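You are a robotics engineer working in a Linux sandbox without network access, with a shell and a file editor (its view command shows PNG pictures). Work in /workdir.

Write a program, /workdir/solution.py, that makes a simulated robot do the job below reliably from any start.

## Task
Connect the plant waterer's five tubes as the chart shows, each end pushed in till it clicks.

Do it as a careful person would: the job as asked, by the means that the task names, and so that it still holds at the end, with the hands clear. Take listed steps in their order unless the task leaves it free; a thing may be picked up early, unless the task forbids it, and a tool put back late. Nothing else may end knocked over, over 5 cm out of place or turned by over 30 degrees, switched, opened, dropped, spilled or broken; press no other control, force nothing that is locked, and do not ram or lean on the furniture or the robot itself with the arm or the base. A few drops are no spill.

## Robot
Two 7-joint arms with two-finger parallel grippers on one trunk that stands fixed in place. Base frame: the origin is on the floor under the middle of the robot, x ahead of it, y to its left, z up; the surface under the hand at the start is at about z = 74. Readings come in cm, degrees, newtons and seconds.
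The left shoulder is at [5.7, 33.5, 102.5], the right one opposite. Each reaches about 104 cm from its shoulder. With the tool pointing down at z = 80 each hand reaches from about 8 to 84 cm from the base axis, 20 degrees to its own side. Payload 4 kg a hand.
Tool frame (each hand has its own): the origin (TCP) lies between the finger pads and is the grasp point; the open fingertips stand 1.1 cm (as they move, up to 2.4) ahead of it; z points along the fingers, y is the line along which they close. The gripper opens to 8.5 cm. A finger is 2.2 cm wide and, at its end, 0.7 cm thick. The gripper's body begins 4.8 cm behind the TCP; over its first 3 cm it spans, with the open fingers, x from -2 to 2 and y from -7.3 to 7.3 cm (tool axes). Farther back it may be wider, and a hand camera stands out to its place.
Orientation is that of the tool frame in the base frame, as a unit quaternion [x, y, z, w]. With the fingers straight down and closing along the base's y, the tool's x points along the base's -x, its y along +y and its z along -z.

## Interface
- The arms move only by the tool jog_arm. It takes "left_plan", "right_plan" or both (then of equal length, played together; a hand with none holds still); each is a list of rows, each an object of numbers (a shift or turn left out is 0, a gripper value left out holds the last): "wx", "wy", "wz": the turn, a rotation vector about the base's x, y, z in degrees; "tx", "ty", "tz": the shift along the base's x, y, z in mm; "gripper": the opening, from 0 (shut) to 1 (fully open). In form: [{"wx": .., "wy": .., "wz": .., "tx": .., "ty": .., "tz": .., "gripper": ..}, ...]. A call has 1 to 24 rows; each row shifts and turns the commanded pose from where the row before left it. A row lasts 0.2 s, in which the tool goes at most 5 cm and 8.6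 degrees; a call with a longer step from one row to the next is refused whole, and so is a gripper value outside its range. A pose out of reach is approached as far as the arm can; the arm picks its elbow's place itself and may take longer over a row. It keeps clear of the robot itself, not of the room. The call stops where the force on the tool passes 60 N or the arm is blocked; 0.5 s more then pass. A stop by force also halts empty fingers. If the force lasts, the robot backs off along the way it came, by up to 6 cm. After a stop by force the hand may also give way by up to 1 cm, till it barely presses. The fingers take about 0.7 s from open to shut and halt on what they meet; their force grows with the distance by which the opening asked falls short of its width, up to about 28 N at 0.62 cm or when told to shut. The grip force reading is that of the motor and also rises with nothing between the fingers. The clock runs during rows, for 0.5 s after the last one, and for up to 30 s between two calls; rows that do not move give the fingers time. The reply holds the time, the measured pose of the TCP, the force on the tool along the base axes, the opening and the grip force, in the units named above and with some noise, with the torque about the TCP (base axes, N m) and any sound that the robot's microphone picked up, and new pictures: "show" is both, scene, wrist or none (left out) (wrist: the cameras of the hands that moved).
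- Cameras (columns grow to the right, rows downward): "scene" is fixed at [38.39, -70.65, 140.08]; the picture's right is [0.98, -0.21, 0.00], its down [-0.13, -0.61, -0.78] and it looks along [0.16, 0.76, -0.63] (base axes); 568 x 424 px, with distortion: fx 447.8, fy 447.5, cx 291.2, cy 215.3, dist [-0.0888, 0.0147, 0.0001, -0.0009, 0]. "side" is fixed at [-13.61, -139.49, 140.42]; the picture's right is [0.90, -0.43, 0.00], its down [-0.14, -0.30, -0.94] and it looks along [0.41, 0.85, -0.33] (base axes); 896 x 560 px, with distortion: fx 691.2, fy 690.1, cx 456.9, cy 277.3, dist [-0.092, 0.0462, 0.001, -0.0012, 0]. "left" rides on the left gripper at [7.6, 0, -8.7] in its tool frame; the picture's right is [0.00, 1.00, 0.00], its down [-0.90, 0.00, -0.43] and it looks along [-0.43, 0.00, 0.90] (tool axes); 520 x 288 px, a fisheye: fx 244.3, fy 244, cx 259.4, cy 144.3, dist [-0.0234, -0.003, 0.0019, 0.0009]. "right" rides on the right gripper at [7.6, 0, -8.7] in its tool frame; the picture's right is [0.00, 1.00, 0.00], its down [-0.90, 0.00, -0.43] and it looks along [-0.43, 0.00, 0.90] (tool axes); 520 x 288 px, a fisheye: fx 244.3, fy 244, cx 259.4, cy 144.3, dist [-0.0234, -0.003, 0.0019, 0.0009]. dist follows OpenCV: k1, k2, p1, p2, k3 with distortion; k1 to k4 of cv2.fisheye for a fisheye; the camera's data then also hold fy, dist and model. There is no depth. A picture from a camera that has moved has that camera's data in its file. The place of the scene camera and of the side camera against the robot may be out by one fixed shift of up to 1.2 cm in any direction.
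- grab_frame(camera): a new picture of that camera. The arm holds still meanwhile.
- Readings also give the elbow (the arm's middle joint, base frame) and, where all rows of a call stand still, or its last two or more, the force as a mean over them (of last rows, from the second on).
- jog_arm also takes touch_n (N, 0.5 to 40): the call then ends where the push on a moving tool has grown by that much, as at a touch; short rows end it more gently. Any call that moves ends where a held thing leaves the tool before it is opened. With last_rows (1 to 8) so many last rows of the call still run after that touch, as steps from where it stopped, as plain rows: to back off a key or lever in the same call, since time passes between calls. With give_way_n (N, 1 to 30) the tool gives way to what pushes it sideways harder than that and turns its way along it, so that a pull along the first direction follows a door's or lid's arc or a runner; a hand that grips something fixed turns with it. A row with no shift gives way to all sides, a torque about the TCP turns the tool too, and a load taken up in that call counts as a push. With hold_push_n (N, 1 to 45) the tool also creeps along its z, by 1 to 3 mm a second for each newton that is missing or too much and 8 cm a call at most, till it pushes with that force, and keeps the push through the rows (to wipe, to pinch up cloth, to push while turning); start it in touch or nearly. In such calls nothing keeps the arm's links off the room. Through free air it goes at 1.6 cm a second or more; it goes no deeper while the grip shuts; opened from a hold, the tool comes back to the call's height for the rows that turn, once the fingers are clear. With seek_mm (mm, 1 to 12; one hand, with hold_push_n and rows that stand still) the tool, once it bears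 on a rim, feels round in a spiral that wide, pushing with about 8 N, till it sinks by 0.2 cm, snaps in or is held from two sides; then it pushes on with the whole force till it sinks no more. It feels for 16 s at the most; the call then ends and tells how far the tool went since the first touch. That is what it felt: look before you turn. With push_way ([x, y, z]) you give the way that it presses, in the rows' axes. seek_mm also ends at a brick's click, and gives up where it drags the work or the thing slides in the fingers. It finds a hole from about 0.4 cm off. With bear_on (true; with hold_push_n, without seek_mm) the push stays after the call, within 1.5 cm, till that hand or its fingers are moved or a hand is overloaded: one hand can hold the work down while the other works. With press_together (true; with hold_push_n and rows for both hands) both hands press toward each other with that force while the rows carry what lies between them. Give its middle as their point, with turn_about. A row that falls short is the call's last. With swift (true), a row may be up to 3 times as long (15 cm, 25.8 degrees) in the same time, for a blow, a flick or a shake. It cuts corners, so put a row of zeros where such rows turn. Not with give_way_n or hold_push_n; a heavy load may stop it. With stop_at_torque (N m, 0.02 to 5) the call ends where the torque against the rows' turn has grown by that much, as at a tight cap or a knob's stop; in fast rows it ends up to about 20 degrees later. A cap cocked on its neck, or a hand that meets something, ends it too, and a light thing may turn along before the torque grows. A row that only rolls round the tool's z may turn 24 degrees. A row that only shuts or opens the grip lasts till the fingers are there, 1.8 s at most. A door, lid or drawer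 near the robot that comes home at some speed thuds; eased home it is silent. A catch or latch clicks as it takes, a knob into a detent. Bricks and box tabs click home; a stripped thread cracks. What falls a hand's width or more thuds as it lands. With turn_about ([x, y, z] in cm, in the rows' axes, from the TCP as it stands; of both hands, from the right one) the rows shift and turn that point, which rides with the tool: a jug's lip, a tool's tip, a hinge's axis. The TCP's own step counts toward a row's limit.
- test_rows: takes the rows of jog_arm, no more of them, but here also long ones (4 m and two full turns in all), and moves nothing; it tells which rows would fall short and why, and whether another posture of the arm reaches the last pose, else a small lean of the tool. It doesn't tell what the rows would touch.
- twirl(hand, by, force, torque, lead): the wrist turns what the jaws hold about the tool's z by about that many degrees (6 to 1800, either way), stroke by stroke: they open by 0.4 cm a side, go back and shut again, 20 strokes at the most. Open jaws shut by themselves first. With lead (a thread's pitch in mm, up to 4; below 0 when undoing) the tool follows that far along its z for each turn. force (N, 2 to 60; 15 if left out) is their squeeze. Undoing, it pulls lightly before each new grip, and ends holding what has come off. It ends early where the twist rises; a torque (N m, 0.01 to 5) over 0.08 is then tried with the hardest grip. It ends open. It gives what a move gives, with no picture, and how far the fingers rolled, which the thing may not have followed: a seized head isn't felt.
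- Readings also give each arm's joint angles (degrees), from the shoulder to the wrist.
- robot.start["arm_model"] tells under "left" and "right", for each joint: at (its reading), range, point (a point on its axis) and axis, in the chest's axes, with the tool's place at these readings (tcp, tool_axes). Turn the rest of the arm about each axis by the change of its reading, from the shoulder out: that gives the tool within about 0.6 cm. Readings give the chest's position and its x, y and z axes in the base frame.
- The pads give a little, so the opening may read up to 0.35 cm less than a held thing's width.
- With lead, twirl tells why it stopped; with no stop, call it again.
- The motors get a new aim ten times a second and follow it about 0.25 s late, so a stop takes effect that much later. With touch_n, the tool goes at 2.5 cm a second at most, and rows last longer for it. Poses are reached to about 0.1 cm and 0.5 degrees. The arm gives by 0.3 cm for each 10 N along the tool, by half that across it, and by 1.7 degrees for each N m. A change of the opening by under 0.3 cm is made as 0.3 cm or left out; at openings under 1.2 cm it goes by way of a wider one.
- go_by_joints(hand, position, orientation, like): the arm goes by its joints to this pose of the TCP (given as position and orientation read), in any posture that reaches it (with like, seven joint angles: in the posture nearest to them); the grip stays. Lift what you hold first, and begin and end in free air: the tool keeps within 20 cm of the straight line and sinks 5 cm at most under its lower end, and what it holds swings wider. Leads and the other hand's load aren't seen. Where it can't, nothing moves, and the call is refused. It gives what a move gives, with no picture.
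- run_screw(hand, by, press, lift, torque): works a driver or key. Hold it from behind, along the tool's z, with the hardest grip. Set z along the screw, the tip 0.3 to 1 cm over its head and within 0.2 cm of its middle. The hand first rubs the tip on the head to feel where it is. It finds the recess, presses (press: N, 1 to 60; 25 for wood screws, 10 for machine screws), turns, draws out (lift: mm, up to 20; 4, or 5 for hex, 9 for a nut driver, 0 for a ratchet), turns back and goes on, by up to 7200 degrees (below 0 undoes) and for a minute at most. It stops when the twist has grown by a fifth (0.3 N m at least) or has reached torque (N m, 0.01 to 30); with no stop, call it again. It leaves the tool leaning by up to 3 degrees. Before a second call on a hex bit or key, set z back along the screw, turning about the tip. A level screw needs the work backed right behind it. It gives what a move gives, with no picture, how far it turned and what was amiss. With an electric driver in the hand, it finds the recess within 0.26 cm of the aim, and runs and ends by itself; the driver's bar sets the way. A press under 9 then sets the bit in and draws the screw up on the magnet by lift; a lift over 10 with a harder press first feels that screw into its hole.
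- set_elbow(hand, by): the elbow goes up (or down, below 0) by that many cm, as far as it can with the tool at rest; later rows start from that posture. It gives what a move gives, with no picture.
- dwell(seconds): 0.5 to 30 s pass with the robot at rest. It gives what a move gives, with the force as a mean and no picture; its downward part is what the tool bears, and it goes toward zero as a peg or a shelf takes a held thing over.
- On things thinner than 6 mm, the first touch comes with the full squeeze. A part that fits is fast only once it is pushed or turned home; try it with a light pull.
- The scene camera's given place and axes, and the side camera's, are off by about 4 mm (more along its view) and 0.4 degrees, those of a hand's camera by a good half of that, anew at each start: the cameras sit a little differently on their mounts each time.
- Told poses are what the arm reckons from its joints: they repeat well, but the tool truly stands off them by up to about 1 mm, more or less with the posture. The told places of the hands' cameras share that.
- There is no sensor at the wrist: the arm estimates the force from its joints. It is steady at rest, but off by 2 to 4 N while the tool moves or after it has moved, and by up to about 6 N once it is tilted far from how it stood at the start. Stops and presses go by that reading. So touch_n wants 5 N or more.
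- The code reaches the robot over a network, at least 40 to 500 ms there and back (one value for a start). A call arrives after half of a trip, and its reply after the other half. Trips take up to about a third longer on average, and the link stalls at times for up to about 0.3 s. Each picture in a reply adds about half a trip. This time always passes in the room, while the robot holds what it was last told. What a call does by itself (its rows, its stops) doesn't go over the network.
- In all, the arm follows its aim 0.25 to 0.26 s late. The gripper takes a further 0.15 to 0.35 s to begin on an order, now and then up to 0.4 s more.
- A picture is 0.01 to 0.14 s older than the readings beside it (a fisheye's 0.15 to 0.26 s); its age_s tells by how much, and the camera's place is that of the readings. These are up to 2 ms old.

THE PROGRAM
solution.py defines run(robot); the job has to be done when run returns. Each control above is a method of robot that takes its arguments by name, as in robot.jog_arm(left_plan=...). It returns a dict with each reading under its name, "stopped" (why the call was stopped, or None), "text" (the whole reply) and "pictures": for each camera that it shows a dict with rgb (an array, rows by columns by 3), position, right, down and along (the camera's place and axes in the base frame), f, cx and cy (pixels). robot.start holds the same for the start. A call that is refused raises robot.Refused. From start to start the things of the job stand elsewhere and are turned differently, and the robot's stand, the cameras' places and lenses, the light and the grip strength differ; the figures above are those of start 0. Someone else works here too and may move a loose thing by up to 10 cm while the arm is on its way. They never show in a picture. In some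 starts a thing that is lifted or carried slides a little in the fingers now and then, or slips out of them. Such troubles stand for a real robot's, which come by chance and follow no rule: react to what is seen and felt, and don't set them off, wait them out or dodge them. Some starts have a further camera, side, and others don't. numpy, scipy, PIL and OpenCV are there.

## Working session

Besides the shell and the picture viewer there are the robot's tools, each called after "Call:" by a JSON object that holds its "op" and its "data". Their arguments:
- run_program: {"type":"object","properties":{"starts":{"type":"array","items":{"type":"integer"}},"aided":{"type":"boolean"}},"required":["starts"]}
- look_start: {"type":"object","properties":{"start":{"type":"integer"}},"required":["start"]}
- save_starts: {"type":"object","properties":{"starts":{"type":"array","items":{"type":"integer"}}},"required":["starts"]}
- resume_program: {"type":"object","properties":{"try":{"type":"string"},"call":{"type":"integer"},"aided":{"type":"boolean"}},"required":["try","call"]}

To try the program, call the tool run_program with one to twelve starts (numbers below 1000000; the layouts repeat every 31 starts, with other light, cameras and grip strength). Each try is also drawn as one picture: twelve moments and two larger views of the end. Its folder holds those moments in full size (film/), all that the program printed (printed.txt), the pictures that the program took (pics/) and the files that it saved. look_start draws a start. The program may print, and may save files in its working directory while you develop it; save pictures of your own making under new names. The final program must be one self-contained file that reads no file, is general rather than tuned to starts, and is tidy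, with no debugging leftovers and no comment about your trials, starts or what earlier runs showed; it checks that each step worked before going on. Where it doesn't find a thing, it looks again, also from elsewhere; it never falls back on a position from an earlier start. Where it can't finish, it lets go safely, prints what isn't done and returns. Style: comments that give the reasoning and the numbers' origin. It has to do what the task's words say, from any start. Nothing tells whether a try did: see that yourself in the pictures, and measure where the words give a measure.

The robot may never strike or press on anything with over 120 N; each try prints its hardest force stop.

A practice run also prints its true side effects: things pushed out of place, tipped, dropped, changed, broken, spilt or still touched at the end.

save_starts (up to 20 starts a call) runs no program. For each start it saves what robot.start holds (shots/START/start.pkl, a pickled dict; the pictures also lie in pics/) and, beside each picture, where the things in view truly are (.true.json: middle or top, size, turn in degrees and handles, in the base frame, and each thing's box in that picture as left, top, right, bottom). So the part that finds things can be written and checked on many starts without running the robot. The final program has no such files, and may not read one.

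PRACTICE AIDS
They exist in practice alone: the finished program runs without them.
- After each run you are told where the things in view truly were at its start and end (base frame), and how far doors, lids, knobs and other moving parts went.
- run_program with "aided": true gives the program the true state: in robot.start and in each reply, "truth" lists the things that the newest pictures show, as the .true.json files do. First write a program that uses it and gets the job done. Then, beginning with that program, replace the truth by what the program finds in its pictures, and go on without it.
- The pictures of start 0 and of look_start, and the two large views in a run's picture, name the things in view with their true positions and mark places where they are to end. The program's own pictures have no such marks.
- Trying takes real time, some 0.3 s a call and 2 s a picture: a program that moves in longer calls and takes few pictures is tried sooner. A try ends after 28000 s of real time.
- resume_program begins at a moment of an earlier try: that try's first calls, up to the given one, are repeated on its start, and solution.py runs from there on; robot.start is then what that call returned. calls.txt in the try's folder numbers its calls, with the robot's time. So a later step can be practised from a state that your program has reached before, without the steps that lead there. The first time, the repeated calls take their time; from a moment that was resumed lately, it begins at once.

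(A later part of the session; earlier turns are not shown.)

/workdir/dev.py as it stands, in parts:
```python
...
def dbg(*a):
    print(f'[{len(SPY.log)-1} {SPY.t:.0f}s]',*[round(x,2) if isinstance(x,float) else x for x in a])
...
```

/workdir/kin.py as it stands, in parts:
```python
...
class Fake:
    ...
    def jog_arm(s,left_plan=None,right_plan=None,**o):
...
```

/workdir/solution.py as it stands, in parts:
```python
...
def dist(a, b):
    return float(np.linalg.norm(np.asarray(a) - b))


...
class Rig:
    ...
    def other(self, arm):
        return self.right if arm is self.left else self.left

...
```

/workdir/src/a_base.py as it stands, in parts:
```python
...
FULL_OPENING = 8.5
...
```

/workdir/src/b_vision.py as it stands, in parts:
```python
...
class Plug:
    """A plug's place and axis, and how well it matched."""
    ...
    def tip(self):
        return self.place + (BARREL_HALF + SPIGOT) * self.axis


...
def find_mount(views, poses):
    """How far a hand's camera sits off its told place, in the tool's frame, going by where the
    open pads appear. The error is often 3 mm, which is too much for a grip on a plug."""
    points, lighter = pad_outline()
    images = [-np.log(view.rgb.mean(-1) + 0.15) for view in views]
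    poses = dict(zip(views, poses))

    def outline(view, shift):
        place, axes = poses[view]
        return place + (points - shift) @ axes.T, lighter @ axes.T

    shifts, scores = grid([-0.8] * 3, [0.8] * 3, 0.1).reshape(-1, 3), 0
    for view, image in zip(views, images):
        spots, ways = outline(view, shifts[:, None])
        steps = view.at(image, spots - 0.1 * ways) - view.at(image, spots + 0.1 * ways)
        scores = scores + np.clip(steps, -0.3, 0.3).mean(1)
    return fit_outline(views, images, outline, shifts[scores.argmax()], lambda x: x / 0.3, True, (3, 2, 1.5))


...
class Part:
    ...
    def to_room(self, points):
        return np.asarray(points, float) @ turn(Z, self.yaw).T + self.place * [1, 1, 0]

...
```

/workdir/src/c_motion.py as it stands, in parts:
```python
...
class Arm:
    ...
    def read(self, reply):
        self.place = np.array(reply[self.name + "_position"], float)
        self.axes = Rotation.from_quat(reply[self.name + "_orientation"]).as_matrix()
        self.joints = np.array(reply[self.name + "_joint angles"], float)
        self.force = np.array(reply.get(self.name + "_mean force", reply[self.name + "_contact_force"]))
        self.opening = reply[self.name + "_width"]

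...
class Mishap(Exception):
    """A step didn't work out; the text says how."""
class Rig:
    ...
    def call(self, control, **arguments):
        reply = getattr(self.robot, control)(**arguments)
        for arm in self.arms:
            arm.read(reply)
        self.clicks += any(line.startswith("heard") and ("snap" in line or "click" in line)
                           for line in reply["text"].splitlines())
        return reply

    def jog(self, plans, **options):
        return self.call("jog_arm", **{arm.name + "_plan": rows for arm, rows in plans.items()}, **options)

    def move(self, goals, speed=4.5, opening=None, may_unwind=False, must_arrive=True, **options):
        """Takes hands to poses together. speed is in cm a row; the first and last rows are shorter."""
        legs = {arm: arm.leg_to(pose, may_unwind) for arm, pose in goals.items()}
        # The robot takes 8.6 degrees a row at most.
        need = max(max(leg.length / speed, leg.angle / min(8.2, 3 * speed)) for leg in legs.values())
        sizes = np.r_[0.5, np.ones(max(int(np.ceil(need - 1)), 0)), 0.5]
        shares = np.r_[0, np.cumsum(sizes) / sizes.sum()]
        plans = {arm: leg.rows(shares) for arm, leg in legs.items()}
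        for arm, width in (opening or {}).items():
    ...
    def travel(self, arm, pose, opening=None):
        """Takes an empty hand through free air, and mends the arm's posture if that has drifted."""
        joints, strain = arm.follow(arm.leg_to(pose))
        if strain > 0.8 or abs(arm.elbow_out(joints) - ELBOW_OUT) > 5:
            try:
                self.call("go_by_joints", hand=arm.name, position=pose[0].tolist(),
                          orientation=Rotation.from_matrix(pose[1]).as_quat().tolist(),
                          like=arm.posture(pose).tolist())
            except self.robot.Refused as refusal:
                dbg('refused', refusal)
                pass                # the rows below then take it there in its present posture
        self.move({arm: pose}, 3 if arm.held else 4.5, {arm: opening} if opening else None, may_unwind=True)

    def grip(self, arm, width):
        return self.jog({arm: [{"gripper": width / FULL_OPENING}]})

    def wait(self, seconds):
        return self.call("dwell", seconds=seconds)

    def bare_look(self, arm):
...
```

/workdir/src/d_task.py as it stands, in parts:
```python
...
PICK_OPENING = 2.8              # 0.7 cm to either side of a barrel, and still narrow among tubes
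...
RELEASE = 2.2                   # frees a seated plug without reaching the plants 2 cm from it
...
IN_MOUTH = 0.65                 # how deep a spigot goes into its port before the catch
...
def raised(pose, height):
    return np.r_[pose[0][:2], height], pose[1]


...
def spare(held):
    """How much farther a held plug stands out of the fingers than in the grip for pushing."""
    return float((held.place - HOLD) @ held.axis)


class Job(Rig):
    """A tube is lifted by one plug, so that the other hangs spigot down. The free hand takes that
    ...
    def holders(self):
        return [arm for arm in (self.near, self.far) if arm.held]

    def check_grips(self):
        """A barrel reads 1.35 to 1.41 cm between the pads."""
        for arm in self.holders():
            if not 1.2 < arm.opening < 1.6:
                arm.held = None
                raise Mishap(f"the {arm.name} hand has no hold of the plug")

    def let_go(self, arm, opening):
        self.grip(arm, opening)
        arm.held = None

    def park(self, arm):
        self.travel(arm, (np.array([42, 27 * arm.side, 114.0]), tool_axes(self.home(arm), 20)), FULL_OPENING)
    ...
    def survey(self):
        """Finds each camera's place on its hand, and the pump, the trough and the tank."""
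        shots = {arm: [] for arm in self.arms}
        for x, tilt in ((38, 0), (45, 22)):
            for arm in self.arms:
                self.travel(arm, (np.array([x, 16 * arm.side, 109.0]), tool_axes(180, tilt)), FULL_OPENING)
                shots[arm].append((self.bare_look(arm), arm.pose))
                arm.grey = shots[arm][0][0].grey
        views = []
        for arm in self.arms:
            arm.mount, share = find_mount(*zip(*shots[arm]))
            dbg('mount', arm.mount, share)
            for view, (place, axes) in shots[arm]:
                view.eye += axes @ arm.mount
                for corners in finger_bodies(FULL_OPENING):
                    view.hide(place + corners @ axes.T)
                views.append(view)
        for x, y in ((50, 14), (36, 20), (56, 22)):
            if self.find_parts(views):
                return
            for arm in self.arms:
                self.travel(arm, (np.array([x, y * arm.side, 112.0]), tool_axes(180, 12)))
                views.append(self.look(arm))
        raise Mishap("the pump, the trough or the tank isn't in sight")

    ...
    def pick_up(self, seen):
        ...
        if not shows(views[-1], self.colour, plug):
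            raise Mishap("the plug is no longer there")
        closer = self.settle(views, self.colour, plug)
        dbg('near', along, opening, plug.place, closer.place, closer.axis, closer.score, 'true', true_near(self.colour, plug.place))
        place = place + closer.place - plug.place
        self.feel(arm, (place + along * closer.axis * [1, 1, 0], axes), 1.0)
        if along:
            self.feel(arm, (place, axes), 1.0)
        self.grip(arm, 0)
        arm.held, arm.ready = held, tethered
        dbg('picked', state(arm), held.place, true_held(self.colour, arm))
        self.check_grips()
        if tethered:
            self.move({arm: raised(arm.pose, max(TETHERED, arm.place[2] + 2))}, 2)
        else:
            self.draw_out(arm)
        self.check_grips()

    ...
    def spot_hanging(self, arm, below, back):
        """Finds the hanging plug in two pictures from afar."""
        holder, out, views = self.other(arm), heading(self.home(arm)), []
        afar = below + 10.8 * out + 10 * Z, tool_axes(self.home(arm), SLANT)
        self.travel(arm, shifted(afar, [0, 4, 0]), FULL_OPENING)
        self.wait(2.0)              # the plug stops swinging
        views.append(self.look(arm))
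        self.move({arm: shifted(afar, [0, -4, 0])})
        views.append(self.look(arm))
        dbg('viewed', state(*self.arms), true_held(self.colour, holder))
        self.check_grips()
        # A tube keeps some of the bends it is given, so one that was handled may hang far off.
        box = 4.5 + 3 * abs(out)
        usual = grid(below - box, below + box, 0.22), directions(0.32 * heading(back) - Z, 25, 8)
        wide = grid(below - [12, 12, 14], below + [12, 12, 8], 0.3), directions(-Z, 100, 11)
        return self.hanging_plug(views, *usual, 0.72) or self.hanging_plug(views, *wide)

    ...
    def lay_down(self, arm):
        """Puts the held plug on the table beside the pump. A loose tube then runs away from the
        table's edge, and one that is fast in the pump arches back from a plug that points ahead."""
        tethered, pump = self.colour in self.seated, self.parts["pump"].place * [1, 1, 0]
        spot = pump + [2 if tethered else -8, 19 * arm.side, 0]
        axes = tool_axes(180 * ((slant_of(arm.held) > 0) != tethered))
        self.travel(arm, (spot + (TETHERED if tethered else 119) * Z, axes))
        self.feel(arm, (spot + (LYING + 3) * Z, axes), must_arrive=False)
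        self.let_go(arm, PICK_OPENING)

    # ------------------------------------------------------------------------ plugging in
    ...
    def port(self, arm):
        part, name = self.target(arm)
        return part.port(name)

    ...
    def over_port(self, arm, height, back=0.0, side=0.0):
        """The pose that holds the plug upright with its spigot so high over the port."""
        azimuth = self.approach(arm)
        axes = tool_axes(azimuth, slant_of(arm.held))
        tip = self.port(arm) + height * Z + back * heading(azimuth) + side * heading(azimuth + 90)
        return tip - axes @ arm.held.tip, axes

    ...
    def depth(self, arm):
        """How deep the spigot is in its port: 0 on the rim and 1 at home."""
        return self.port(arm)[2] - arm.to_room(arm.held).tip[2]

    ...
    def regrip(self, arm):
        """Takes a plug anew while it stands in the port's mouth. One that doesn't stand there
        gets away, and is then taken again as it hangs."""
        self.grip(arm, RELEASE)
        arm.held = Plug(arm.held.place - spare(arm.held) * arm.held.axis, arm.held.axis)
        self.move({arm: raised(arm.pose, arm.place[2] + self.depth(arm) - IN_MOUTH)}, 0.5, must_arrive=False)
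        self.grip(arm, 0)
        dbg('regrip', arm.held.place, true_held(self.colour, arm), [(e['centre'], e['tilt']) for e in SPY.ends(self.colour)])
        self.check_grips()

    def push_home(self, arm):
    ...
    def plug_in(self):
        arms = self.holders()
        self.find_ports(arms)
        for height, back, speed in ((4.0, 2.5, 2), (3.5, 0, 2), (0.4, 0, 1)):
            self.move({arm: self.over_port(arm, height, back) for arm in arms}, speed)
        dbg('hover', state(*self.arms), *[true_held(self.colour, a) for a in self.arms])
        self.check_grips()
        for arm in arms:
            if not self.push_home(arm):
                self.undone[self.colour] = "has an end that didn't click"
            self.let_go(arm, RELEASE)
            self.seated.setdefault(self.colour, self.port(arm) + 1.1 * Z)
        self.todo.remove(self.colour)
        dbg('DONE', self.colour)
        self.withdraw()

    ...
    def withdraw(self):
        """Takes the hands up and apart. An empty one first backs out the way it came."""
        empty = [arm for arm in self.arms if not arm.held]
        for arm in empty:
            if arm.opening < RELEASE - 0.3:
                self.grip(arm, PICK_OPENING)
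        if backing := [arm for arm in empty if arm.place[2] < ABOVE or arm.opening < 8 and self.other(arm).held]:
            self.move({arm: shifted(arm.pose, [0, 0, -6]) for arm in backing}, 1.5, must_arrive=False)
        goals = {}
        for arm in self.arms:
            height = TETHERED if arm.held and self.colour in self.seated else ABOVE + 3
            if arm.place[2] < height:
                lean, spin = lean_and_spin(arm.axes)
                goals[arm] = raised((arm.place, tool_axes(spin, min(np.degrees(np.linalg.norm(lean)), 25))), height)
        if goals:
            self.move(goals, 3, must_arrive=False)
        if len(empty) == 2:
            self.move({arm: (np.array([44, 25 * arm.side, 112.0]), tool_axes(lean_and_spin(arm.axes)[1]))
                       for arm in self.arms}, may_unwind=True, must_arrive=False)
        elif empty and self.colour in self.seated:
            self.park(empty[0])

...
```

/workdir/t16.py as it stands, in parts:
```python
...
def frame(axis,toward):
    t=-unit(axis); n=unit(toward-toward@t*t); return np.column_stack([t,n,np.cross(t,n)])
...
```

```bash
cd /workdir; mkdir -p old; cp -r src old/src_026; python3 - <<'E'
import re
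p='src/c_motion.py'; s=open(p).read()
s=s.replace('''    def jog(self, plans, **options):
        return self.call("jog_arm", **{arm.name + "_plan": rows for arm, rows in plans.items()}, **options)
''','''    def jog(self, plans, **options):
        """Plays rows, and checks that the hands which moved still have their plugs. A barrel reads
        1.33 to 1.41 cm between the pads. A plug that has clicked needs no more holding."""
        clicks = self.clicks
        reply = self.call("jog_arm", **{arm.name + "_plan": rows for arm, rows in plans.items()}, **options)
        for arm in plans:
            if arm.held and self.clicks == clicks and not 1.2 < arm.opening < 1.6:
                arm.held = None
                raise Mishap(f"the {arm.name} hand has no hold of the plug")
        return reply
''')
s=s.replace('''    def grip(self, arm, width):
        return self.jog({arm: [{"gripper": width / FULL_OPENING}]})

    def wait(self, seconds):
        return self.call("dwell", seconds=seconds)
''','''    def grip(self, arm, plug):
        """Shuts the fingers on a plug, which is given in the tool's frame."""
        arm.held = plug
        self.jog({arm: [{"gripper": 0.0}]})

    def let_go(self, arm, opening):
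        arm.held = None
        self.jog({arm: [{"gripper": opening / FULL_OPENING}]})
''')
s=s.replace('''            except self.robot.Refused as refusal:
                dbg('refused', refusal)
                pass                # the rows below then take it there in its present posture
''','''            except self.robot.Refused:
                pass                # the rows below then take it there in its present posture
''')
open(p,'w').write(s)

p='src/d_task.py'; s=open(p).read()
s=s.replace('''    def check_grips(self):
        """A barrel reads 1.35 to 1.41 cm between the pads."""
        for arm in self.holders():
            if not 1.2 < arm.opening < 1.6:
                arm.held = None
                raise Mishap(f"the {arm.name} hand has no hold of the plug")

    def let_go(self, arm, opening):
        self.grip(arm, opening)
        arm.held = None

''','')
s=re.sub(r'\n *self\.check_grips\(\)(?=\n)','',s)
s=s.replace('''        self.grip(arm, 0)
        arm.held, arm.ready = held, tethered
''','''        self.grip(arm, held)
        arm.ready = tethered
''')
s=s.replace('''        self.grip(arm, 0)
        arm.held, arm.ready = Plug(held.place * [1, 0, 1], held.axis * [1, 0, 1]), True     # the pads centre it
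''','''        self.grip(arm, Plug(held.place * [1, 0, 1], held.axis * [1, 0, 1]))     # the pads centre it
        arm.ready = True
''')
s=s.replace("self.wait(2.0)              # the plug stops swinging",'self.call("dwell", seconds=2.0)     # the plug stops swinging')
s=s.replace('''        self.grip(arm, RELEASE)
        arm.held = Plug(arm.held.place - spare(arm.held) * arm.held.axis, arm.held.axis)
        self.move({arm: raised(arm.pose, arm.place[2] + self.depth(arm) - IN_MOUTH)}, 0.5, must_arrive=False)
        self.grip(arm, 0)
''','''        held = Plug(arm.held.place - spare(arm.held) * arm.held.axis, arm.held.axis)
        rise = self.port(arm)[2] - IN_MOUTH - arm.to_room(held).tip[2]
        self.let_go(arm, RELEASE)
        self.move({arm: raised(arm.pose, arm.place[2] + rise)}, 0.5, must_arrive=False)
        self.grip(arm, held)
''')
s=s.replace('''            self.let_go(arm, RELEASE)
            self.seated.setdefault(self.colour, self.port(arm) + 1.1 * Z)
''','''            self.seated.setdefault(self.colour, self.port(arm) + 1.1 * Z)
            self.let_go(arm, RELEASE)
''')
s=s.replace("                self.grip(arm, PICK_OPENING)\n        if backing","                self.let_go(arm, PICK_OPENING)\n        if backing")
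s=s.replace('''            arm.mount, share = find_mount(*zip(*shots[arm]))
            dbg('mount', arm.mount, share)
''','''            arm.mount = find_mount(*zip(*shots[arm]))
            dbg('mount', arm.mount)
''')
open(p,'w').write(s)
p='src/b_vision.py'; s=open(p).read()
s=s.replace("lambda x: x / 0.3, True, (3, 2, 1.5))\n","lambda x: x / 0.3, True, (3, 2, 1.5))[0]\n")
open(p,'w').write(s)
E
grep -n "grip(\|check_grips\|wait(" src/*.py; diff old/src_026/d_task.py src/d_task.py | grep -c '^<'; python3 - <<'E'
import pickle
for i in range(31):
    d=pickle.load(open(f'/workdir/shots/{i}/start.pkl','rb'))
    print(i,d['left_position'],d['right_position'], 'side' in d['pictures'])
print(d.keys())
E
```

```text
src/c_motion.py:228:    def grip(self, arm, plug):
src/d_task.py:284:        self.grip(arm, held)
src/d_task.py:380:        self.grip(arm, Plug(held.place * [1, 0, 1], held.axis * [1, 0, 1]))     # the pads centre it
src/d_task.py:477:    def regrip(self, arm):
src/d_task.py:484:        self.grip(arm, held)
src/d_task.py:508:                self.regrip(arm)
35
0 [51.81, 33.68, 100.41] [50.57, -19.91, 104.04] True
1 [52.56, 53.84, 100.85] [37.48, -3.35, 109.08] True
2 [43.96, 13.46, 105.85] [49.9, -21.63, 106.25] True
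3 [42.72, 17.09, 106.88] [49.64, -22.12, 100.33] True
4 [39.11, 24.16, 110.2] [44.94, -10.07, 105.54] True
5 [50.35, 20.36, 103.56] [44.29, -12.42, 108.71] True
6 [43.88, 13.88, 107.79] [48.94, -23.61, 101.6] True
7 [50.12, 37.65, 104.57] [37.38, -4.43, 106.62] True
8 [43.25, 15.77, 109.33] [40.22, -22.28, 110.31] True
9 [47.76, 25.73, 102.25] [45.38, -7.4, 103.59] True
10 [49.26, 23.01, 101.71] [48.26, -25.07, 104.39] True
11 [54.31, 31.32, 99.35] [42.69, -16.91, 110.31] True
12 [47.53, 26.3, 102.64] [45.23, -8.68, 107.48] True
13 [51.21, 39.09, 108.7] [45.61, -6.15, 101.39] True
14 [43.46, 15.0, 107.46] [43.16, -15.83, 105.23] True
15 [41.45, 19.88, 108.71] [43.17, -15.83, 109.93] True
16 [48.88, 23.64, 102.42] [50.99, -19.03, 101.07] True
17 [49.99, 37.87, 99.4] [52.38, -14.4, 103.68] True
18 [52.94, 33.53, 100.61] [45.12, -8.92, 108.7] True
19 [45.71, 29.46, 110.11] [45.5, -7.0, 109.2] True
20 [51.89, 32.66, 101.63] [44.12, -12.93, 106.37] True
21 [45.03, 9.39, 108.86] [53.87, -39.72, 102.37] True
22 [47.65, 26.1, 101.0] [44.55, -11.41, 107.92] True
23 [51.32, 36.02, 107.79] [44.51, -11.74, 110.3] True
24 [51.23, 47.66, 100.78] [37.56, -1.28, 103.22] True
25 [41.89, 34.64, 106.78] [37.39, -4.03, 103.17] True
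26 [49.77, 21.81, 106.19] [50.99, -18.73, 100.36] True
27 [50.92, 35.22, 104.61] [52.19, -15.17, 102.94] True
28 [50.94, 18.88, 103.52] [50.12, -20.98, 100.47] True
29 [48.12, 25.08, 103.17] [52.94, -12.41, 100.07] True
30 [45.14, 8.87, 110.18] [46.06, -28.87, 104.0] True
dict_keys(['stopped', 'text', 'time_s', 'left_position', 'left_orientation', 'left_contact_force', 'left_ft_torque', 'left_width', 'left_finger_force', 'left_joint angles', 'left_elbow', 'right_position', 'right_orientation', 'right_contact_force', 'right_ft_torque', 'right_width', 'right_finger_force', 'right_joint angles', 'right_elbow', 'chest position', 'chest axes', 'pictures', 'arm_model'])
```

```bash
cd /workdir; python3 - <<'E'
p='src/d_task.py'; s=open(p).read()
s=s.replace('''        rise = self.port(arm)[2] - IN_MOUTH - arm.to_room(held).tip[2]
        self.let_go(arm, RELEASE)
        self.move({arm: raised(arm.pose, arm.place[2] + rise)}, 0.5, must_arrive=False)
''','''        self.let_go(arm, RELEASE)
        height = self.port(arm)[2] - IN_MOUTH - (arm.axes @ held.tip)[2]
        self.move({arm: raised(arm.pose, height)}, 0.5, must_arrive=False)
''')
open(p,'w').write(s)
import pickle
K={i:tuple(pickle.load(open(f'/workdir/shots/{i}/start.pkl','rb'))['left_position']) for i in range(31)}
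open('f2base.py','w').write('''
LAY=%r
FAULTS=[]
def slip(job,arm,why):
    dbg('INJECT',why,job.colour,arm.name,arm.place)
    r=job.robot
    r.jog_arm(**{arm.name+'_plan':[{'gripper':0.4},{},{},{}]}); r.jog_arm(**{arm.name+'_plan':[{'gripper':0.0}]})
def due(kind,job):
    if (kind,job.colour) in FAULTS:
        FAULTS.remove((kind,job.colour)); return True
def wrapm(name,before=None,after=None):
    f=getattr(Job,name)
    def g(self,*a,**k):
        if before: before(self,*a)
        r=f(self,*a,**k)
        if after: after(self,*a)
        return r
    setattr(Job,name,g)
def b_draw(job,arm):
    if due('low',job):
        job.move({arm: raised(arm.pose, arm.place[2] + 14)}, 2); slip(job,arm,'low')
def a_draw(job,arm):
    if due('high',job): slip(job,arm,'high')
wrapm('draw_out',b_draw,a_draw)
def b_spot(job,arm,*a):
    if due('station',job): slip(job,job.other(arm),'station')
wrapm('spot_hanging',b_spot)
def a_take(job,arm):
    if due('taker',job): slip(job,arm,'taker')
    if due('holder',job): slip(job,job.other(arm),'holder')
wrapm('take_hanging',None,a_take)
def b_ports(job,arms):
    for name in ('pump','trough','tank'):
        if due(name,job):
            p=job.parts[name]; p.place=p.place+[-4,7,0]; p.yaw+=8; dbg('INJECT belief',name)
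    if due('slide',job):
        for a,d in zip(arms,(0.5,-0.5)): a.held=Plug(a.held.place+d*a.held.axis,a.held.axis)
        dbg('INJECT slide')
def a_ports(job,arms):
    if due('near',job): slip(job,job.near,'near')
    if due('far',job): slip(job,job.far,'far')
wrapm('find_ports',b_ports,a_ports)
def b_push(job,arm):
    if arm is job.far and due('late',job):
        job.move({arm:job.over_port(arm,4,2.5)},1); slip(job,arm,'late')
wrapm('push_home',b_push)
_init=Job.__init__
def init(self,robot):
    _init(self,robot)
    lay=min(LAY,key=lambda i:dist(LAY[i],robot.start['left_position']))
    FAULTS.extend(PLAN.get(lay,[])); dbg('layout',lay,FAULTS)
Job.__init__=init
'''%K)
E
cat > f2.py <<'E'
PLAN={0:[('late','red'),('near','blue')], 2:[('late','black'),('low','red')], 6:[('late','blue'),('far','yellow')],
      11:[('station','red'),('far','black')], 12:[('station','blue'),('trough','yellow')], 13:[('high','yellow'),('tank','black')],
      15:[('high','green'),('pump','red'),('slide','black')], 16:[('near','yellow'),('far','green'),('low','black')],
      17:[('taker','red'),('holder','green'),('late','yellow')], 20:[('station','black'),('slide','red')],
      23:[('late','green'),('near','black')], 26:[('high','black'),('trough','blue'),('low','yellow')]}
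E
cat mk.sh; cat f2.py f2base.py > f2all.py; ./mk.sh f2all.py; python3 -c "import ast;ast.parse(open('solution.py').read())"
```

```text
#!/bin/bash
cat src/*.py dev.py "$@" > solution.py; python3 -m py_compile solution.py
```

Call:
{"op": "run_program", "data": {"starts": [0,2,6,11,12,13,15,16,17,20,23,26], "aided": true}}

```text
start 0: the program ran to its end; ended at 1448 s after 602 calls; force stops 0; side effects: none; picture: runs/027_start0/film.png
truly, at the start (base frame, cm): blue tube middle [51.4, 34.1, 74.4]; blue tube connector middle [61.3, 33.8, 74.7], turned -113.0 degrees; blue tube connector middle [59.6, 29.7, 74.7], turned -113.0 degrees; black tube middle [44.3, 21.4, 74.4]; black tube connector middle [53.5, 24.5, 74.7], turned -85.0 degrees; black tube connector middle [53.9, 20.1, 74.7], turned -85.0 degrees; green tube middle [37.8, 13.8, 74.4]; green tube connector middle [47.0, 16.7, 74.7], turned -86.0 degrees; green tube connector middle [47.4, 12.3, 74.7], turned -86.0 degrees; red tube middle [38.6, -17.4, 74.4]; red tube connector middle [48.2, -16.2, 74.7], turned -96.0 degrees; red tube connector middle [47.8, -20.6, 74.7], turned -96.0 degrees; yellow tube middle [44.1, -24.4, 74.4]; yellow tube connector middle [53.4, -26.9, 74.7], turned -118.0 degrees; yellow tube connector middle [51.4, -30.8, 74.7], turned -118.0 degrees; dip tube middle [55.2, 40.5, 79.9], turned 90.0 degrees
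truly, at the end (base frame, cm): blue tube middle [56.6, -11.0, 89.8]; blue tube connector middle [62.5, -19.2, 82.9], turned 124.0 degrees; blue tube connector middle [49.8, -5.1, 80.7], turned 120.0 degrees; black tube middle [57.5, 11.9, 91.0]; black tube connector middle [65.7, 19.4, 86.3], turned -116.0 degrees; black tube connector middle [50.1, 6.3, 80.7], turned -74.0 degrees; green tube middle [55.1, -10.5, 90.6]; green tube connector middle [49.6, -8.9, 80.7], turned -38.0 degrees; green tube connector middle [63.0, -11.0, 83.0], turned -9.0 degrees; red tube middle [55.4, 4.0, 86.7]; red tube connector middle [54.0, 3.3, 75.9], turned -152.0 degrees; red tube connector middle [50.0, 2.5, 80.8], turned -149.0 degrees; yellow tube middle [56.6, 1.7, 90.5]; yellow tube connector middle [64.2, 5.3, 82.9], turned -171.0 degrees; yellow tube connector middle [49.9, -1.3, 80.7], turned -147.0 degrees; dip tube middle [55.2, 40.5, 79.9], turned 90.0 degrees
                                                                                                                                                                                                                                                                                                                                                                                                                                                                                                                                                                                                                                                                                                                                                                                                                                                                                                                                                                                                                                                                                                                                                                                                                                                                                                                                                                                                                                                                              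                                                                                                                                                                                                                                                                                                                                                                                                                                                                                                                                                                                                                                                                                                                                                                                                                                                                                                                                                                                                                                                                                      
real 2679 sim 1448.2 calls 602

start 2: the program ran to its end; ended at 1489 s after 598 calls; force stops 0; side effects: none; picture: runs/027_start2/film.png
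truly, at the start (base frame, cm): blue tube middle [38.9, 27.1, 74.4]; blue tube connector middle [48.5, 28.1, 74.7], turned -98.0 degrees; blue tube connector middle [48.0, 23.7, 74.7], turned -97.0 degrees; black tube middle [36.5, 17.7, 74.4]; black tube connector middle [45.9, 20.2, 74.7], turned -89.0 degrees; black tube connector middle [46.0, 15.7, 74.7], turned -89.0 degrees; green tube middle [35.5, 8.1, 74.4]; green tube connector middle [44.7, 11.3, 74.7], turned -84.0 degrees; green tube connector middle [45.1, 6.9, 74.7], turned -84.0 degrees; red tube middle [38.7, -24.2, 74.4]; red tube connector middle [47.8, -20.7, 74.7], turned -83.0 degrees; red tube connector middle [48.3, -25.1, 74.7], turned -83.0 degrees; yellow tube middle [27.8, -37.8, 74.3]; yellow tube connector middle [36.3, -33.2, 74.7], turned -75.0 degrees; yellow tube connector middle [37.4, -37.4, 74.7], turned -75.0 degrees; sealed water tank middle [58.9, 18.7, 79.6], turned -103.0 degrees
truly, at the end (base frame, cm): blue tube middle [55.0, -10.7, 87.2]; blue tube connector middle [59.0, -24.0, 83.0], turned 133.0 degrees; blue tube connector middle [50.2, 2.2, 80.8], turned 116.0 degrees; black tube middle [52.8, 21.8, 85.9]; black tube connector middle [56.2, 18.8, 86.9], turned 59.0 degrees; black tube connector middle [50.1, 13.9, 81.0], turned -56.0 degrees; green tube middle [52.6, -8.7, 89.8]; green tube connector middle [50.2, -1.4, 80.7], turned -31.0 degrees; green tube connector middle [59.0, -15.9, 82.9], turned -4.0 degrees; red tube middle [54.0, 1.0, 89.4]; red tube connector middle [50.1, 10.0, 80.7], turned 60.0 degrees; red tube connector middle [59.0, -7.7, 82.9], turned 36.0 degrees; yellow tube middle [53.8, 2.9, 90.7]; yellow tube connector middle [50.1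, 6.3, 80.7], turned 64.0 degrees; yellow tube connector middle [59.0, 0.4, 82.9], turned 37.0 degrees; dip tube middle [50.2, 35.5, 79.9], turned 90.0 degrees
                                                                                                                                                                                                                                                                                                                                                                                                                                                                                                                                                                                                                                                                                                                                                                                                                                                                                                                                                                                                                                                                                                                                                                                                                                                                                                                                                                                                                                                                                                                                                                                                                                                                                                                                                                                                                                                                                                                                                                                                                                                                                                                                                                                                                                                                                                                                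                                                                                                                                                                                                                                    
real 2706 sim 1489.0 calls 598

start 6: the program ran to its end; ended at 1416 s after 572 calls; force stops 0; side effects: none; picture: runs/027_start6/film.png
truly, at the start (base frame, cm): blue tube middle [38.9, 28.6, 74.4]; blue tube connector middle [48.5, 28.6, 74.7], turned -103.0 degrees; blue tube connector middle [47.5, 24.3, 74.7], turned -103.0 degrees; black tube middle [33.7, 18.1, 74.4]; black tube connector middle [43.3, 19.2, 74.7], turned -97.0 degrees; black tube connector middle [42.8, 14.9, 74.7], turned -97.0 degrees; green tube middle [34.3, 10.8, 74.4]; green tube connector middle [44.0, 10.7, 74.7], turned -104.0 degrees; green tube connector middle [42.9, 6.4, 74.7], turned -104.0 degrees; red tube middle [38.8, -20.8, 74.4]; red tube connector middle [48.5, -20.9, 74.7], turned -104.0 degrees; red tube connector middle [47.4, -25.2, 74.7], turned -104.0 degrees; yellow tube middle [38.3, -32.0, 74.4]; yellow tube connector middle [47.9, -30.9, 74.7], turned -97.0 degrees; yellow tube connector middle [47.4, -35.2, 74.7], turned -97.0 degrees; herb trough middle [59.1, -9.9, 79.6], turned -92.0 degrees
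truly, at the end (base frame, cm): blue tube middle [49.4, -12.1, 90.2]; blue tube connector middle [52.0, -15.0, 81.3], turned 139.0 degrees; blue tube connector middle [45.1, -11.2, 80.8], turned 112.0 degrees; black tube middle [52.7, 8.0, 90.7]; black tube connector middle [59.4, 17.4, 86.3], turned -117.0 degrees; black tube connector middle [46.3, 0.1, 80.7], turned -75.0 degrees; green tube middle [49.7, -13.3, 90.5]; green tube connector middle [44.7, -15.0, 80.7], turned -39.0 degrees; green tube connector middle [57.3, -13.9, 82.9], turned -8.0 degrees; red tube middle [51.0, -4.5, 90.9]; red tube connector middle [57.6, -5.7, 82.9], turned -173.0 degrees; red tube connector middle [45.9, -3.7, 80.7], turned -148.0 degrees; yellow tube middle [51.9, -3.7, 90.4]; yellow tube connector middle [45.5, -7.4, 80.7], turned 59.0 degrees; yellow tube connector middle [58.0, 2.4, 82.9], turned 11.0 degrees; dip tube middle [50.2, 35.5, 79.9], turned 90.0 degrees
                                                                                                                                                                                                                                                                                                                                                                                                                                                                                                                                                                                                                                                                                                                                                                                                                                                                                                                                                                                                                                                                                                                                                                                                                                                                                                                                                                                                                                                                             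                                                                                                                                                                                                                                                                                                                                                                                                                                                                                                                                                                                                                                                                                                                                                                                                                                                                                                                                                                                                                                                                                       
real 2500 sim 1416.3 calls 572

start 11: the program ran to its end; ended at 1325 s after 549 calls; force stops 0; side effects: none; picture: runs/027_start11/film.png
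truly, at the start (base frame, cm): blue tube middle [29.5, 31.1, 74.4]; blue tube connector middle [38.6, 34.2, 74.7], turned -85.0 degrees; blue tube connector middle [39.0, 29.8, 74.7], turned -85.0 degrees; black tube middle [34.0, 21.4, 74.4]; black tube connector middle [43.5, 23.4, 74.7], turned -92.0 degrees; black tube connector middle [43.4, 19.0, 74.7], turned -92.0 degrees; green tube middle [24.9, 13.8, 74.4]; green tube connector middle [34.1, 16.7, 74.7], turned -86.0 degrees; green tube connector middle [34.4, 12.3, 74.7], turned -86.0 degrees; red tube middle [32.8, -15.5, 74.4]; red tube connector middle [42.5, -15.2, 74.7], turned -101.0 degrees; red tube connector middle [41.6, -19.5, 74.7], turned -101.0 degrees; yellow tube middle [26.2, -24.8, 74.4]; yellow tube connector middle [35.7, -22.7, 74.7], turned -91.0 degrees; yellow tube connector middle [35.6, -27.1, 74.7], turned -91.0 degrees; dip tube middle [56.0, 40.5, 79.9], turned 90.0 degrees
truly, at the end (base frame, cm): blue tube middle [49.8, -14.9, 89.8]; blue tube connector middle [52.3, -24.6, 82.9], turned 123.0 degrees; blue tube connector middle [45.6, -6.6, 80.8], turned 123.0 degrees; black tube middle [50.2, 13.5, 87.9]; black tube connector middle [55.2, 22.7, 86.4], turned -152.0 degrees; black tube connector middle [45.7, 4.9, 80.9], turned -66.0 degrees; green tube middle [48.4, -13.4, 91.0]; green tube connector middle [45.5, -10.3, 80.7], turned -33.0 degrees; green tube connector middle [53.7, -16.6, 82.9], turned -14.0 degrees; red tube middle [49.4, -3.7, 90.4]; red tube connector middle [45.7, 1.1, 80.7], turned 74.0 degrees; red tube connector middle [55.1, -8.5, 82.9], turned 42.0 degrees; yellow tube middle [56.5, -6.1, 84.5]; yellow tube connector middle [45.7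, -2.7, 80.9], turned 65.0 degrees; yellow tube connector middle [64.5, -3.2, 76.0], turned 10.0 degrees; dip tube middle [45.2, 40.5, 79.9], turned 90.0 degrees
                                                                                                                                                                                                                                                                                                                                                                                                                                                                                                                                                                                                                                                                                                                                                                                                                                                                                                                                                                                                                                                                                                                                                                                                                                                                                                                                                                                                                                                                                                                                                                                                                                                                                                                                                                                                                                                                                                                                                                                                                                                                                                                                                                                                                                                                                                                              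                                                                                                                                                                                                                                      
real 2837 sim 1324.4 calls 549

start 12: the program ran to its end; ended at 902 s after 411 calls; force stops 0; side effects: none; picture: runs/027_start12/film.png
truly, at the start (base frame, cm): blue tube middle [39.3, 38.7, 74.4]; blue tube connector middle [48.9, 38.5, 74.7], turned -105.0 degrees; blue tube connector middle [47.8, 34.2, 74.7], turned -105.0 degrees; black tube middle [40.9, 26.2, 74.4]; black tube connector middle [50.2, 29.1, 74.7], turned -86.0 degrees; black tube connector middle [50.5, 24.7, 74.7], turned -86.0 degrees; green tube middle [40.3, 19.9, 74.4]; green tube connector middle [49.9, 21.4, 74.7], turned -95.0 degrees; green tube connector middle [49.5, 17.0, 74.7], turned -95.0 degrees; red tube middle [36.9, -11.3, 74.4]; red tube connector middle [46.5, -10.9, 74.7], turned -101.0 degrees; red tube connector middle [45.7, -15.2, 74.7], turned -101.0 degrees; yellow tube middle [42.1, -24.2, 74.4]; yellow tube connector middle [51.6, -22.8, 74.7], turned -95.0 degrees; yellow tube connector middle [51.3, -27.1, 74.7], turned -95.0 degrees; sealed water tank middle [63.6, 25.9, 79.6], turned -101.0 degrees
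truly, at the end (base frame, cm): blue tube middle [57.8, -5.5, 90.0]; blue tube connector middle [51.8, 0.1, 80.8], turned -117.0 degrees; blue tube connector middle [63.5, -12.9, 82.9], turned -111.0 degrees; black tube middle [57.5, 17.6, 91.3]; black tube connector middle [64.1, 25.8, 86.3], turned -113.0 degrees; black tube connector middle [51.5, 11.5, 80.7], turned -66.0 degrees; green tube middle [56.2, -5.0, 90.8]; green tube connector middle [51.8, -3.7, 80.7], turned -33.0 degrees; green tube connector middle [63.0, -4.7, 82.9], turned -1.0 degrees; red tube middle [56.3, 5.9, 90.9]; red tube connector middle [62.5, 3.5, 82.9], turned -176.0 degrees; red tube connector middle [51.6, 7.7, 80.7], turned -152.0 degrees; yellow tube middle [56.9, 6.7, 90.7]; yellow tube connector middle [51.7, 3.9, 80.7], turned 65.0 degrees; yellow tube connector middle [62.0, 11.6, 82.9], turned 44.0 degrees; dip tube middle [55.2, 45.5, 79.9], turned 90.0 degrees
                                                                                                                                                                                                                                                                                                                                                                                                                                                                                                                                                                                                                                                                                                                                                                                                                                                                                                                                                                                                                                                                                                                                                                                                                                                                                                                                                                                                                                                                                   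                                                                                                                                                                                                                                                                                                                                                                                                                                                                                                                                                                                                                                                                                                                                                                                                                                                                                                                                                                                                                                                                                  
real 2038 sim 901.7 calls 411

start 13: the program ran to its end; ended at 1829 s after 749 calls; force stops 1, the hardest at 60 N; side effects: none; picture: runs/027_start13/film.png
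truly, at the start (base frame, cm): blue tube middle [23.1, 31.1, 74.4]; blue tube connector middle [29.3, 38.4, 74.7], turned -54.0 degrees; blue tube connector middle [31.9, 34.9, 74.7], turned -54.0 degrees; black tube middle [32.3, 24.6, 74.4]; black tube connector middle [40.4, 29.0, 74.7], turned -65.0 degrees; black tube connector middle [42.3, 25.0, 74.7], turned -65.0 degrees; green tube middle [25.1, 18.2, 74.4]; green tube connector middle [34.0, 22.0, 74.7], turned -80.0 degrees; green tube connector middle [34.8, 17.7, 74.7], turned -80.0 degrees; red tube middle [28.4, -10.7, 74.4]; red tube connector middle [38.1, -10.6, 74.7], turned -103.0 degrees; red tube connector middle [37.1, -14.8, 74.7], turned -102.0 degrees; yellow tube middle [27.7, -22.9, 74.4]; yellow tube connector middle [37.0, -20.3, 74.7], turned -88.0 degrees; yellow tube connector middle [37.2, -24.7, 74.7], turned -88.0 degrees; herb trough middle [48.6, -2.7, 79.6], turned -89.0 degrees
truly, at the end (base frame, cm): blue tube middle [42.8, -5.9, 89.2]; blue tube connector middle [49.0, -14.5, 83.0], turned 139.0 degrees; blue tube connector middle [36.2, 0.1, 80.7], turned 117.0 degrees; black tube middle [37.3, 16.9, 79.1]; black tube connector middle [27.8, 13.9, 74.8], turned -64.0 degrees; black tube connector middle [35.7, 11.5, 80.8], turned -65.0 degrees; green tube middle [41.5, -5.1, 90.9]; green tube connector middle [36.4, -3.7, 80.7], turned -36.0 degrees; green tube connector middle [48.2, -6.4, 83.0], turned -9.0 degrees; red tube middle [41.2, 4.5, 90.6]; red tube connector middle [35.8, 7.7, 80.7], turned 66.0 degrees; red tube connector middle [47.5, 1.8, 82.9], turned 46.0 degrees; yellow tube middle [41.1, 7.3, 90.8]; yellow tube connector middle [46.7, 10.0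, 82.9], turned 158.0 degrees; yellow tube connector middle [36.0, 3.9, 80.7], turned 165.0 degrees; sealed water tank middle [52.4, 22.9, 79.6], turned -97.0 degrees
                                                                                                                                                                                                                                                                                                                                                                                                                                                                                                                                                                                                                                                                                                                                                                                                                                                                                                                                                                                                                                                                                                                                                                                                                                                                                                                                                                                                                                                                                                                                                                                                                                                                                                                                                                                                                                                                                                                                                                                                                                                                                                                                                                                                                                                                                                                         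                                                                                                                                                                                                                                           
real 3322 sim 1829.0 calls 749

start 15: the program ran to its end; ended at 895 s after 400 calls; force stops 0; side effects: none; picture: runs/027_start15/film.png
truly, at the start (base frame, cm): blue tube middle [39.3, 32.9, 74.4]; blue tube connector middle [48.9, 31.9, 74.7], turned -109.0 degrees; blue tube connector middle [47.5, 27.7, 74.7], turned -109.0 degrees; black tube middle [44.7, 21.2, 74.4]; black tube connector middle [54.1, 23.5, 74.7], turned -90.0 degrees; black tube connector middle [54.2, 19.1, 74.7], turned -90.0 degrees; green tube middle [33.0, 15.9, 74.3]; green tube connector middle [42.7, 16.7, 74.7], turned -99.0 degrees; green tube connector middle [42.0, 12.4, 74.7], turned -99.0 degrees; red tube middle [41.0, -16.0, 74.4]; red tube connector middle [50.6, -15.2, 74.7], turned -99.0 degrees; red tube connector middle [49.9, -19.6, 74.7], turned -99.0 degrees; yellow tube middle [34.1, -21.6, 74.3]; yellow tube connector middle [43.6, -23.3, 74.7], turned -113.0 degrees; yellow tube connector middle [41.8, -27.3, 74.7], turned -113.0 degrees; mini funnel middle [46.2, 40.5, 78.0], turned 90.0 degrees
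truly, at the end (base frame, cm): blue tube middle [56.4, -11.6, 90.0]; blue tube connector middle [62.1, -19.2, 82.9], turned 128.0 degrees; blue tube connector middle [49.6, -6.0, 80.7], turned 114.0 degrees; black tube middle [57.5, 11.2, 91.1]; black tube connector middle [50.5, 5.4, 80.7], turned 60.0 degrees; black tube connector middle [64.9, 19.5, 86.3], turned 30.0 degrees; green tube middle [54.9, -10.9, 90.7]; green tube connector middle [49.2, -9.8, 80.7], turned -37.0 degrees; green tube connector middle [62.6, -11.1, 83.0], turned -5.0 degrees; red tube middle [56.3, -0.3, 90.7]; red tube connector middle [63.1, -2.8, 82.9], turned -177.0 degrees; red tube connector middle [50.2, 1.6, 80.7], turned -153.0 degrees; yellow tube middle [55.9, 1.6, 90.5]; yellow tube connector middle [63.6, 5.3, 82.9], turned -176.0 degrees; yellow tube connector middle [49.9, -2.2, 80.7], turned -149.0 degrees; dip tube middle [55.2, 40.5, 79.9], turned 90.0 degrees
                                                                                                                                                                                                                                                                                                                                                                                                                                                                                                                                                                                                                                                                                                                                                                                                                                                                                                                                                                                                                                                                                                                                                                                                                                                                                                                                                                                                                                                                               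                                                                                                                                                                                                                                                                                                                                                                                                                                                                                                                                                                                                                                                                                                                                                                                                                                                                                                                                                                                                                                                                                      
real 2061 sim 894.9 calls 400

start 16: the program ran to its end; ended at 828 s after 440 calls; force stops 0; side effects: none; picture: runs/027_start16/film.png
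truly, at the start (base frame, cm): blue tube middle [29.8, 33.5, 74.4]; blue tube connector middle [39.4, 34.1, 74.7], turned -100.0 degrees; blue tube connector middle [38.7, 29.8, 74.7], turned -100.0 degrees; black tube middle [27.8, 22.7, 74.4]; black tube connector middle [37.0, 25.8, 74.7], turned -85.0 degrees; black tube connector middle [37.3, 21.4, 74.7], turned -85.0 degrees; green tube middle [33.1, 13.3, 74.4]; green tube connector middle [42.4, 16.1, 74.7], turned -87.0 degrees; green tube connector middle [42.6, 11.7, 74.7], turned -87.0 degrees; red tube middle [24.7, -16.9, 74.3]; red tube connector middle [34.4, -16.7, 74.7], turned -102.0 degrees; red tube connector middle [33.5, -21.0, 74.7], turned -102.0 degrees; yellow tube middle [28.6, -28.6, 74.4]; yellow tube connector middle [38.2, -27.8, 74.7], turned -99.0 degrees; yellow tube connector middle [37.6, -32.2, 74.7], turned -98.0 degrees; sealed water tank middle [54.7, 21.8, 79.6], turned -103.0 degrees
truly, at the end (base frame, cm): blue tube middle [46.3, -11.1, 90.1]; blue tube connector middle [51.8, -18.8, 83.0], turned 136.0 degrees; blue tube connector middle [39.8, -5.6, 80.7], turned 115.0 degrees; black tube middle [47.2, 13.0, 90.5]; black tube connector middle [55.2, 21.7, 86.3], turned -113.0 degrees; black tube connector middle [39.6, 5.8, 80.7], turned -64.0 degrees; green tube middle [44.9, -10.4, 90.8]; green tube connector middle [39.8, -9.4, 80.7], turned -30.0 degrees; green tube connector middle [51.9, -10.6, 82.9], turned -29.0 degrees; red tube middle [45.2, 0.1, 90.8]; red tube connector middle [52.0, -2.4, 82.9], turned -172.0 degrees; red tube connector middle [39.7, 2.0, 80.7], turned -143.0 degrees; yellow tube middle [45.9, 0.9, 90.6]; yellow tube connector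 middle [39.7, -1.8, 80.7], turned 63.0 degrees; yellow tube connector middle [52.1, 5.8, 82.9], turned 43.0 degrees; dip tube middle [45.2, 40.5, 79.9], turned 90.0 degrees
                                                                                                                                                                                                                                                                                                                                                                                                                                                                                                                                                                                                                                                                                                                                                                                                                                                                                                                                                                                                                                                                                                                                                                                                                                                                                                                                                                                                                                                                                                                                                                                                                                                                                                                                                                                                                                                                                                                                                                                                                                                                                                                                                                                                                                                                                                                  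                                                                                                                                                                                                                                                   
real 2016 sim 827.8 calls 440

start 17: the program ran to its end; ended at 1435 s after 574 calls; force stops 0; side effects: none; picture: runs/027_start17/film.png
truly, at the start (base frame, cm): blue tube middle [23.4, 33.5, 74.3]; blue tube connector middle [32.6, 36.4, 74.7], turned -86.0 degrees; blue tube connector middle [33.0, 32.0, 74.7], turned -86.0 degrees; black tube middle [34.1, 26.9, 74.4]; black tube connector middle [43.5, 28.9, 74.7], turned -92.0 degrees; black tube connector middle [43.4, 24.5, 74.7], turned -92.0 degrees; green tube middle [25.9, 17.3, 74.4]; green tube connector middle [34.7, 21.4, 74.7], turned -79.0 degrees; green tube connector middle [35.6, 17.1, 74.7], turned -78.0 degrees; red tube middle [34.5, -12.5, 74.4]; red tube connector middle [43.9, -10.3, 74.7], turned -90.0 degrees; red tube connector middle [43.9, -14.7, 74.7], turned -90.0 degrees; yellow tube middle [33.2, -23.4, 74.4]; yellow tube connector middle [42.8, -23.3, 74.7], turned -102.0 degrees; yellow tube connector middle [41.9, -27.6, 74.7], turned -102.0 degrees; dip tube middle [48.8, 45.5, 79.9], turned 90.0 degrees
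truly, at the end (base frame, cm): blue tube middle [47.6, -5.7, 90.5]; blue tube connector middle [51.9, -12.5, 82.9], turned 134.0 degrees; blue tube connector middle [42.5, -1.0, 80.7], turned 118.0 degrees; black tube middle [48.1, 18.7, 90.6]; black tube connector middle [54.5, 28.5, 86.3], turned -114.0 degrees; black tube connector middle [41.9, 10.4, 80.7], turned -61.0 degrees; green tube middle [46.2, -4.9, 91.0]; green tube connector middle [42.7, -4.7, 80.7], turned -33.0 degrees; green tube connector middle [51.9, -4.3, 82.9], turned -3.0 degrees; red tube middle [47.0, 6.9, 90.8]; red tube connector middle [51.9, 4.0, 83.1], turned 176.0 degrees; red tube connector middle [42.1, 6.7, 80.9], turned -153.0 degrees; yellow tube middle [47.0, 5.8, 90.2]; yellow tube connector middle [55.7, 6.9, 82.6], turned -91.0 degrees; yellow tube connector middle [42.3, 2.9, 80.7], turned -143.0 degrees; sealed water tank middle [54.0, 28.7, 79.6], turned -106.0 degrees
                                                                                                                                                                                                                                                                                                                                                                                                                                                                                                                                                                                                                                                                                                                                                                                                                                                                                                                                                                                                                                                                                                                                                                                                                                                                                                                                                                                                                                                                        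                                                                                                                                                                                                                                                                                                                                                                                                                                                                                                                                                                                                                                                                                                                                                                                                                                                                                                                                                                                                                                                                                            
real 2722 sim 1434.6 calls 574

start 20: the program ran to its end; ended at 830 s after 409 calls; force stops 0; side effects: none; picture: runs/027_start20/film.png
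truly, at the start (base frame, cm): blue tube middle [37.1, 28.2, 74.4]; blue tube connector middle [45.9, 32.2, 74.7], turned -79.0 degrees; blue tube connector middle [46.7, 27.8, 74.7], turned -79.0 degrees; black tube middle [30.6, 16.7, 74.4]; black tube connector middle [38.0, 23.0, 74.7], turned -63.0 degrees; black tube connector middle [40.0, 19.0, 74.7], turned -63.0 degrees; green tube middle [39.7, 14.8, 74.4]; green tube connector middle [49.4, 16.9, 74.7], turned -106.0 degrees; green tube connector middle [48.2, 12.6, 74.7], turned -106.0 degrees; red tube middle [32.0, -22.5, 74.4]; red tube connector middle [39.8, -16.8, 74.7], turned -68.0 degrees; red tube connector middle [41.5, -20.9, 74.7], turned -68.0 degrees; yellow tube middle [39.3, -28.5, 74.4]; yellow tube connector middle [48.6, -25.7, 74.7], turned -86.0 degrees; yellow tube connector middle [48.9, -30.1, 74.7], turned -86.0 degrees; dip tube middle [50.2, 40.5, 79.9], turned 90.0 degrees
truly, at the end (base frame, cm): blue tube middle [51.7, -12.1, 90.1]; blue tube connector middle [58.6, -18.5, 82.9], turned 137.0 degrees; blue tube connector middle [45.1, -6.6, 80.7], turned 110.0 degrees; black tube middle [53.4, 12.5, 90.6]; black tube connector middle [61.3, 21.4, 86.3], turned -149.0 degrees; black tube connector middle [46.3, 4.8, 80.7], turned -121.0 degrees; green tube middle [51.9, -10.1, 90.6]; green tube connector middle [44.8, -10.3, 80.7], turned -10.0 degrees; green tube connector middle [58.1, -10.4, 83.0], turned 15.0 degrees; red tube middle [51.0, -0.1, 90.8]; red tube connector middle [57.6, -2.1, 82.9], turned -174.0 degrees; red tube connector middle [45.9, 1.0, 80.7], turned -152.0 degrees; yellow tube middle [51.5, 0.6, 90.6]; yellow tube connector middle [45.5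, -2.8, 80.7], turned 58.0 degrees; yellow tube connector middle [57.1, 6.0, 82.9], turned 44.0 degrees; dip tube middle [50.2, 40.5, 79.9], turned 90.0 degrees
                                                                                                                                                                                                                                                                                                                                                                                                                                                                                                                                                                                                                                                                                                                                                                                                                                                                                                                                                                                                                                                                                                                                                                                                                                                                                                                                                                                                                                                                                                                                                                                                                                                                                                                                                                                                                                                                                                                                                                                                                                                                                                                                                                                                                                                                                                                               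                                                                                                                                                                                                                                      
real 2013 sim 829.5 calls 409

start 23: the program ran to its end; ended at 1529 s after 736 calls; force stops 0; side effects: none; picture: runs/027_start23/film.png
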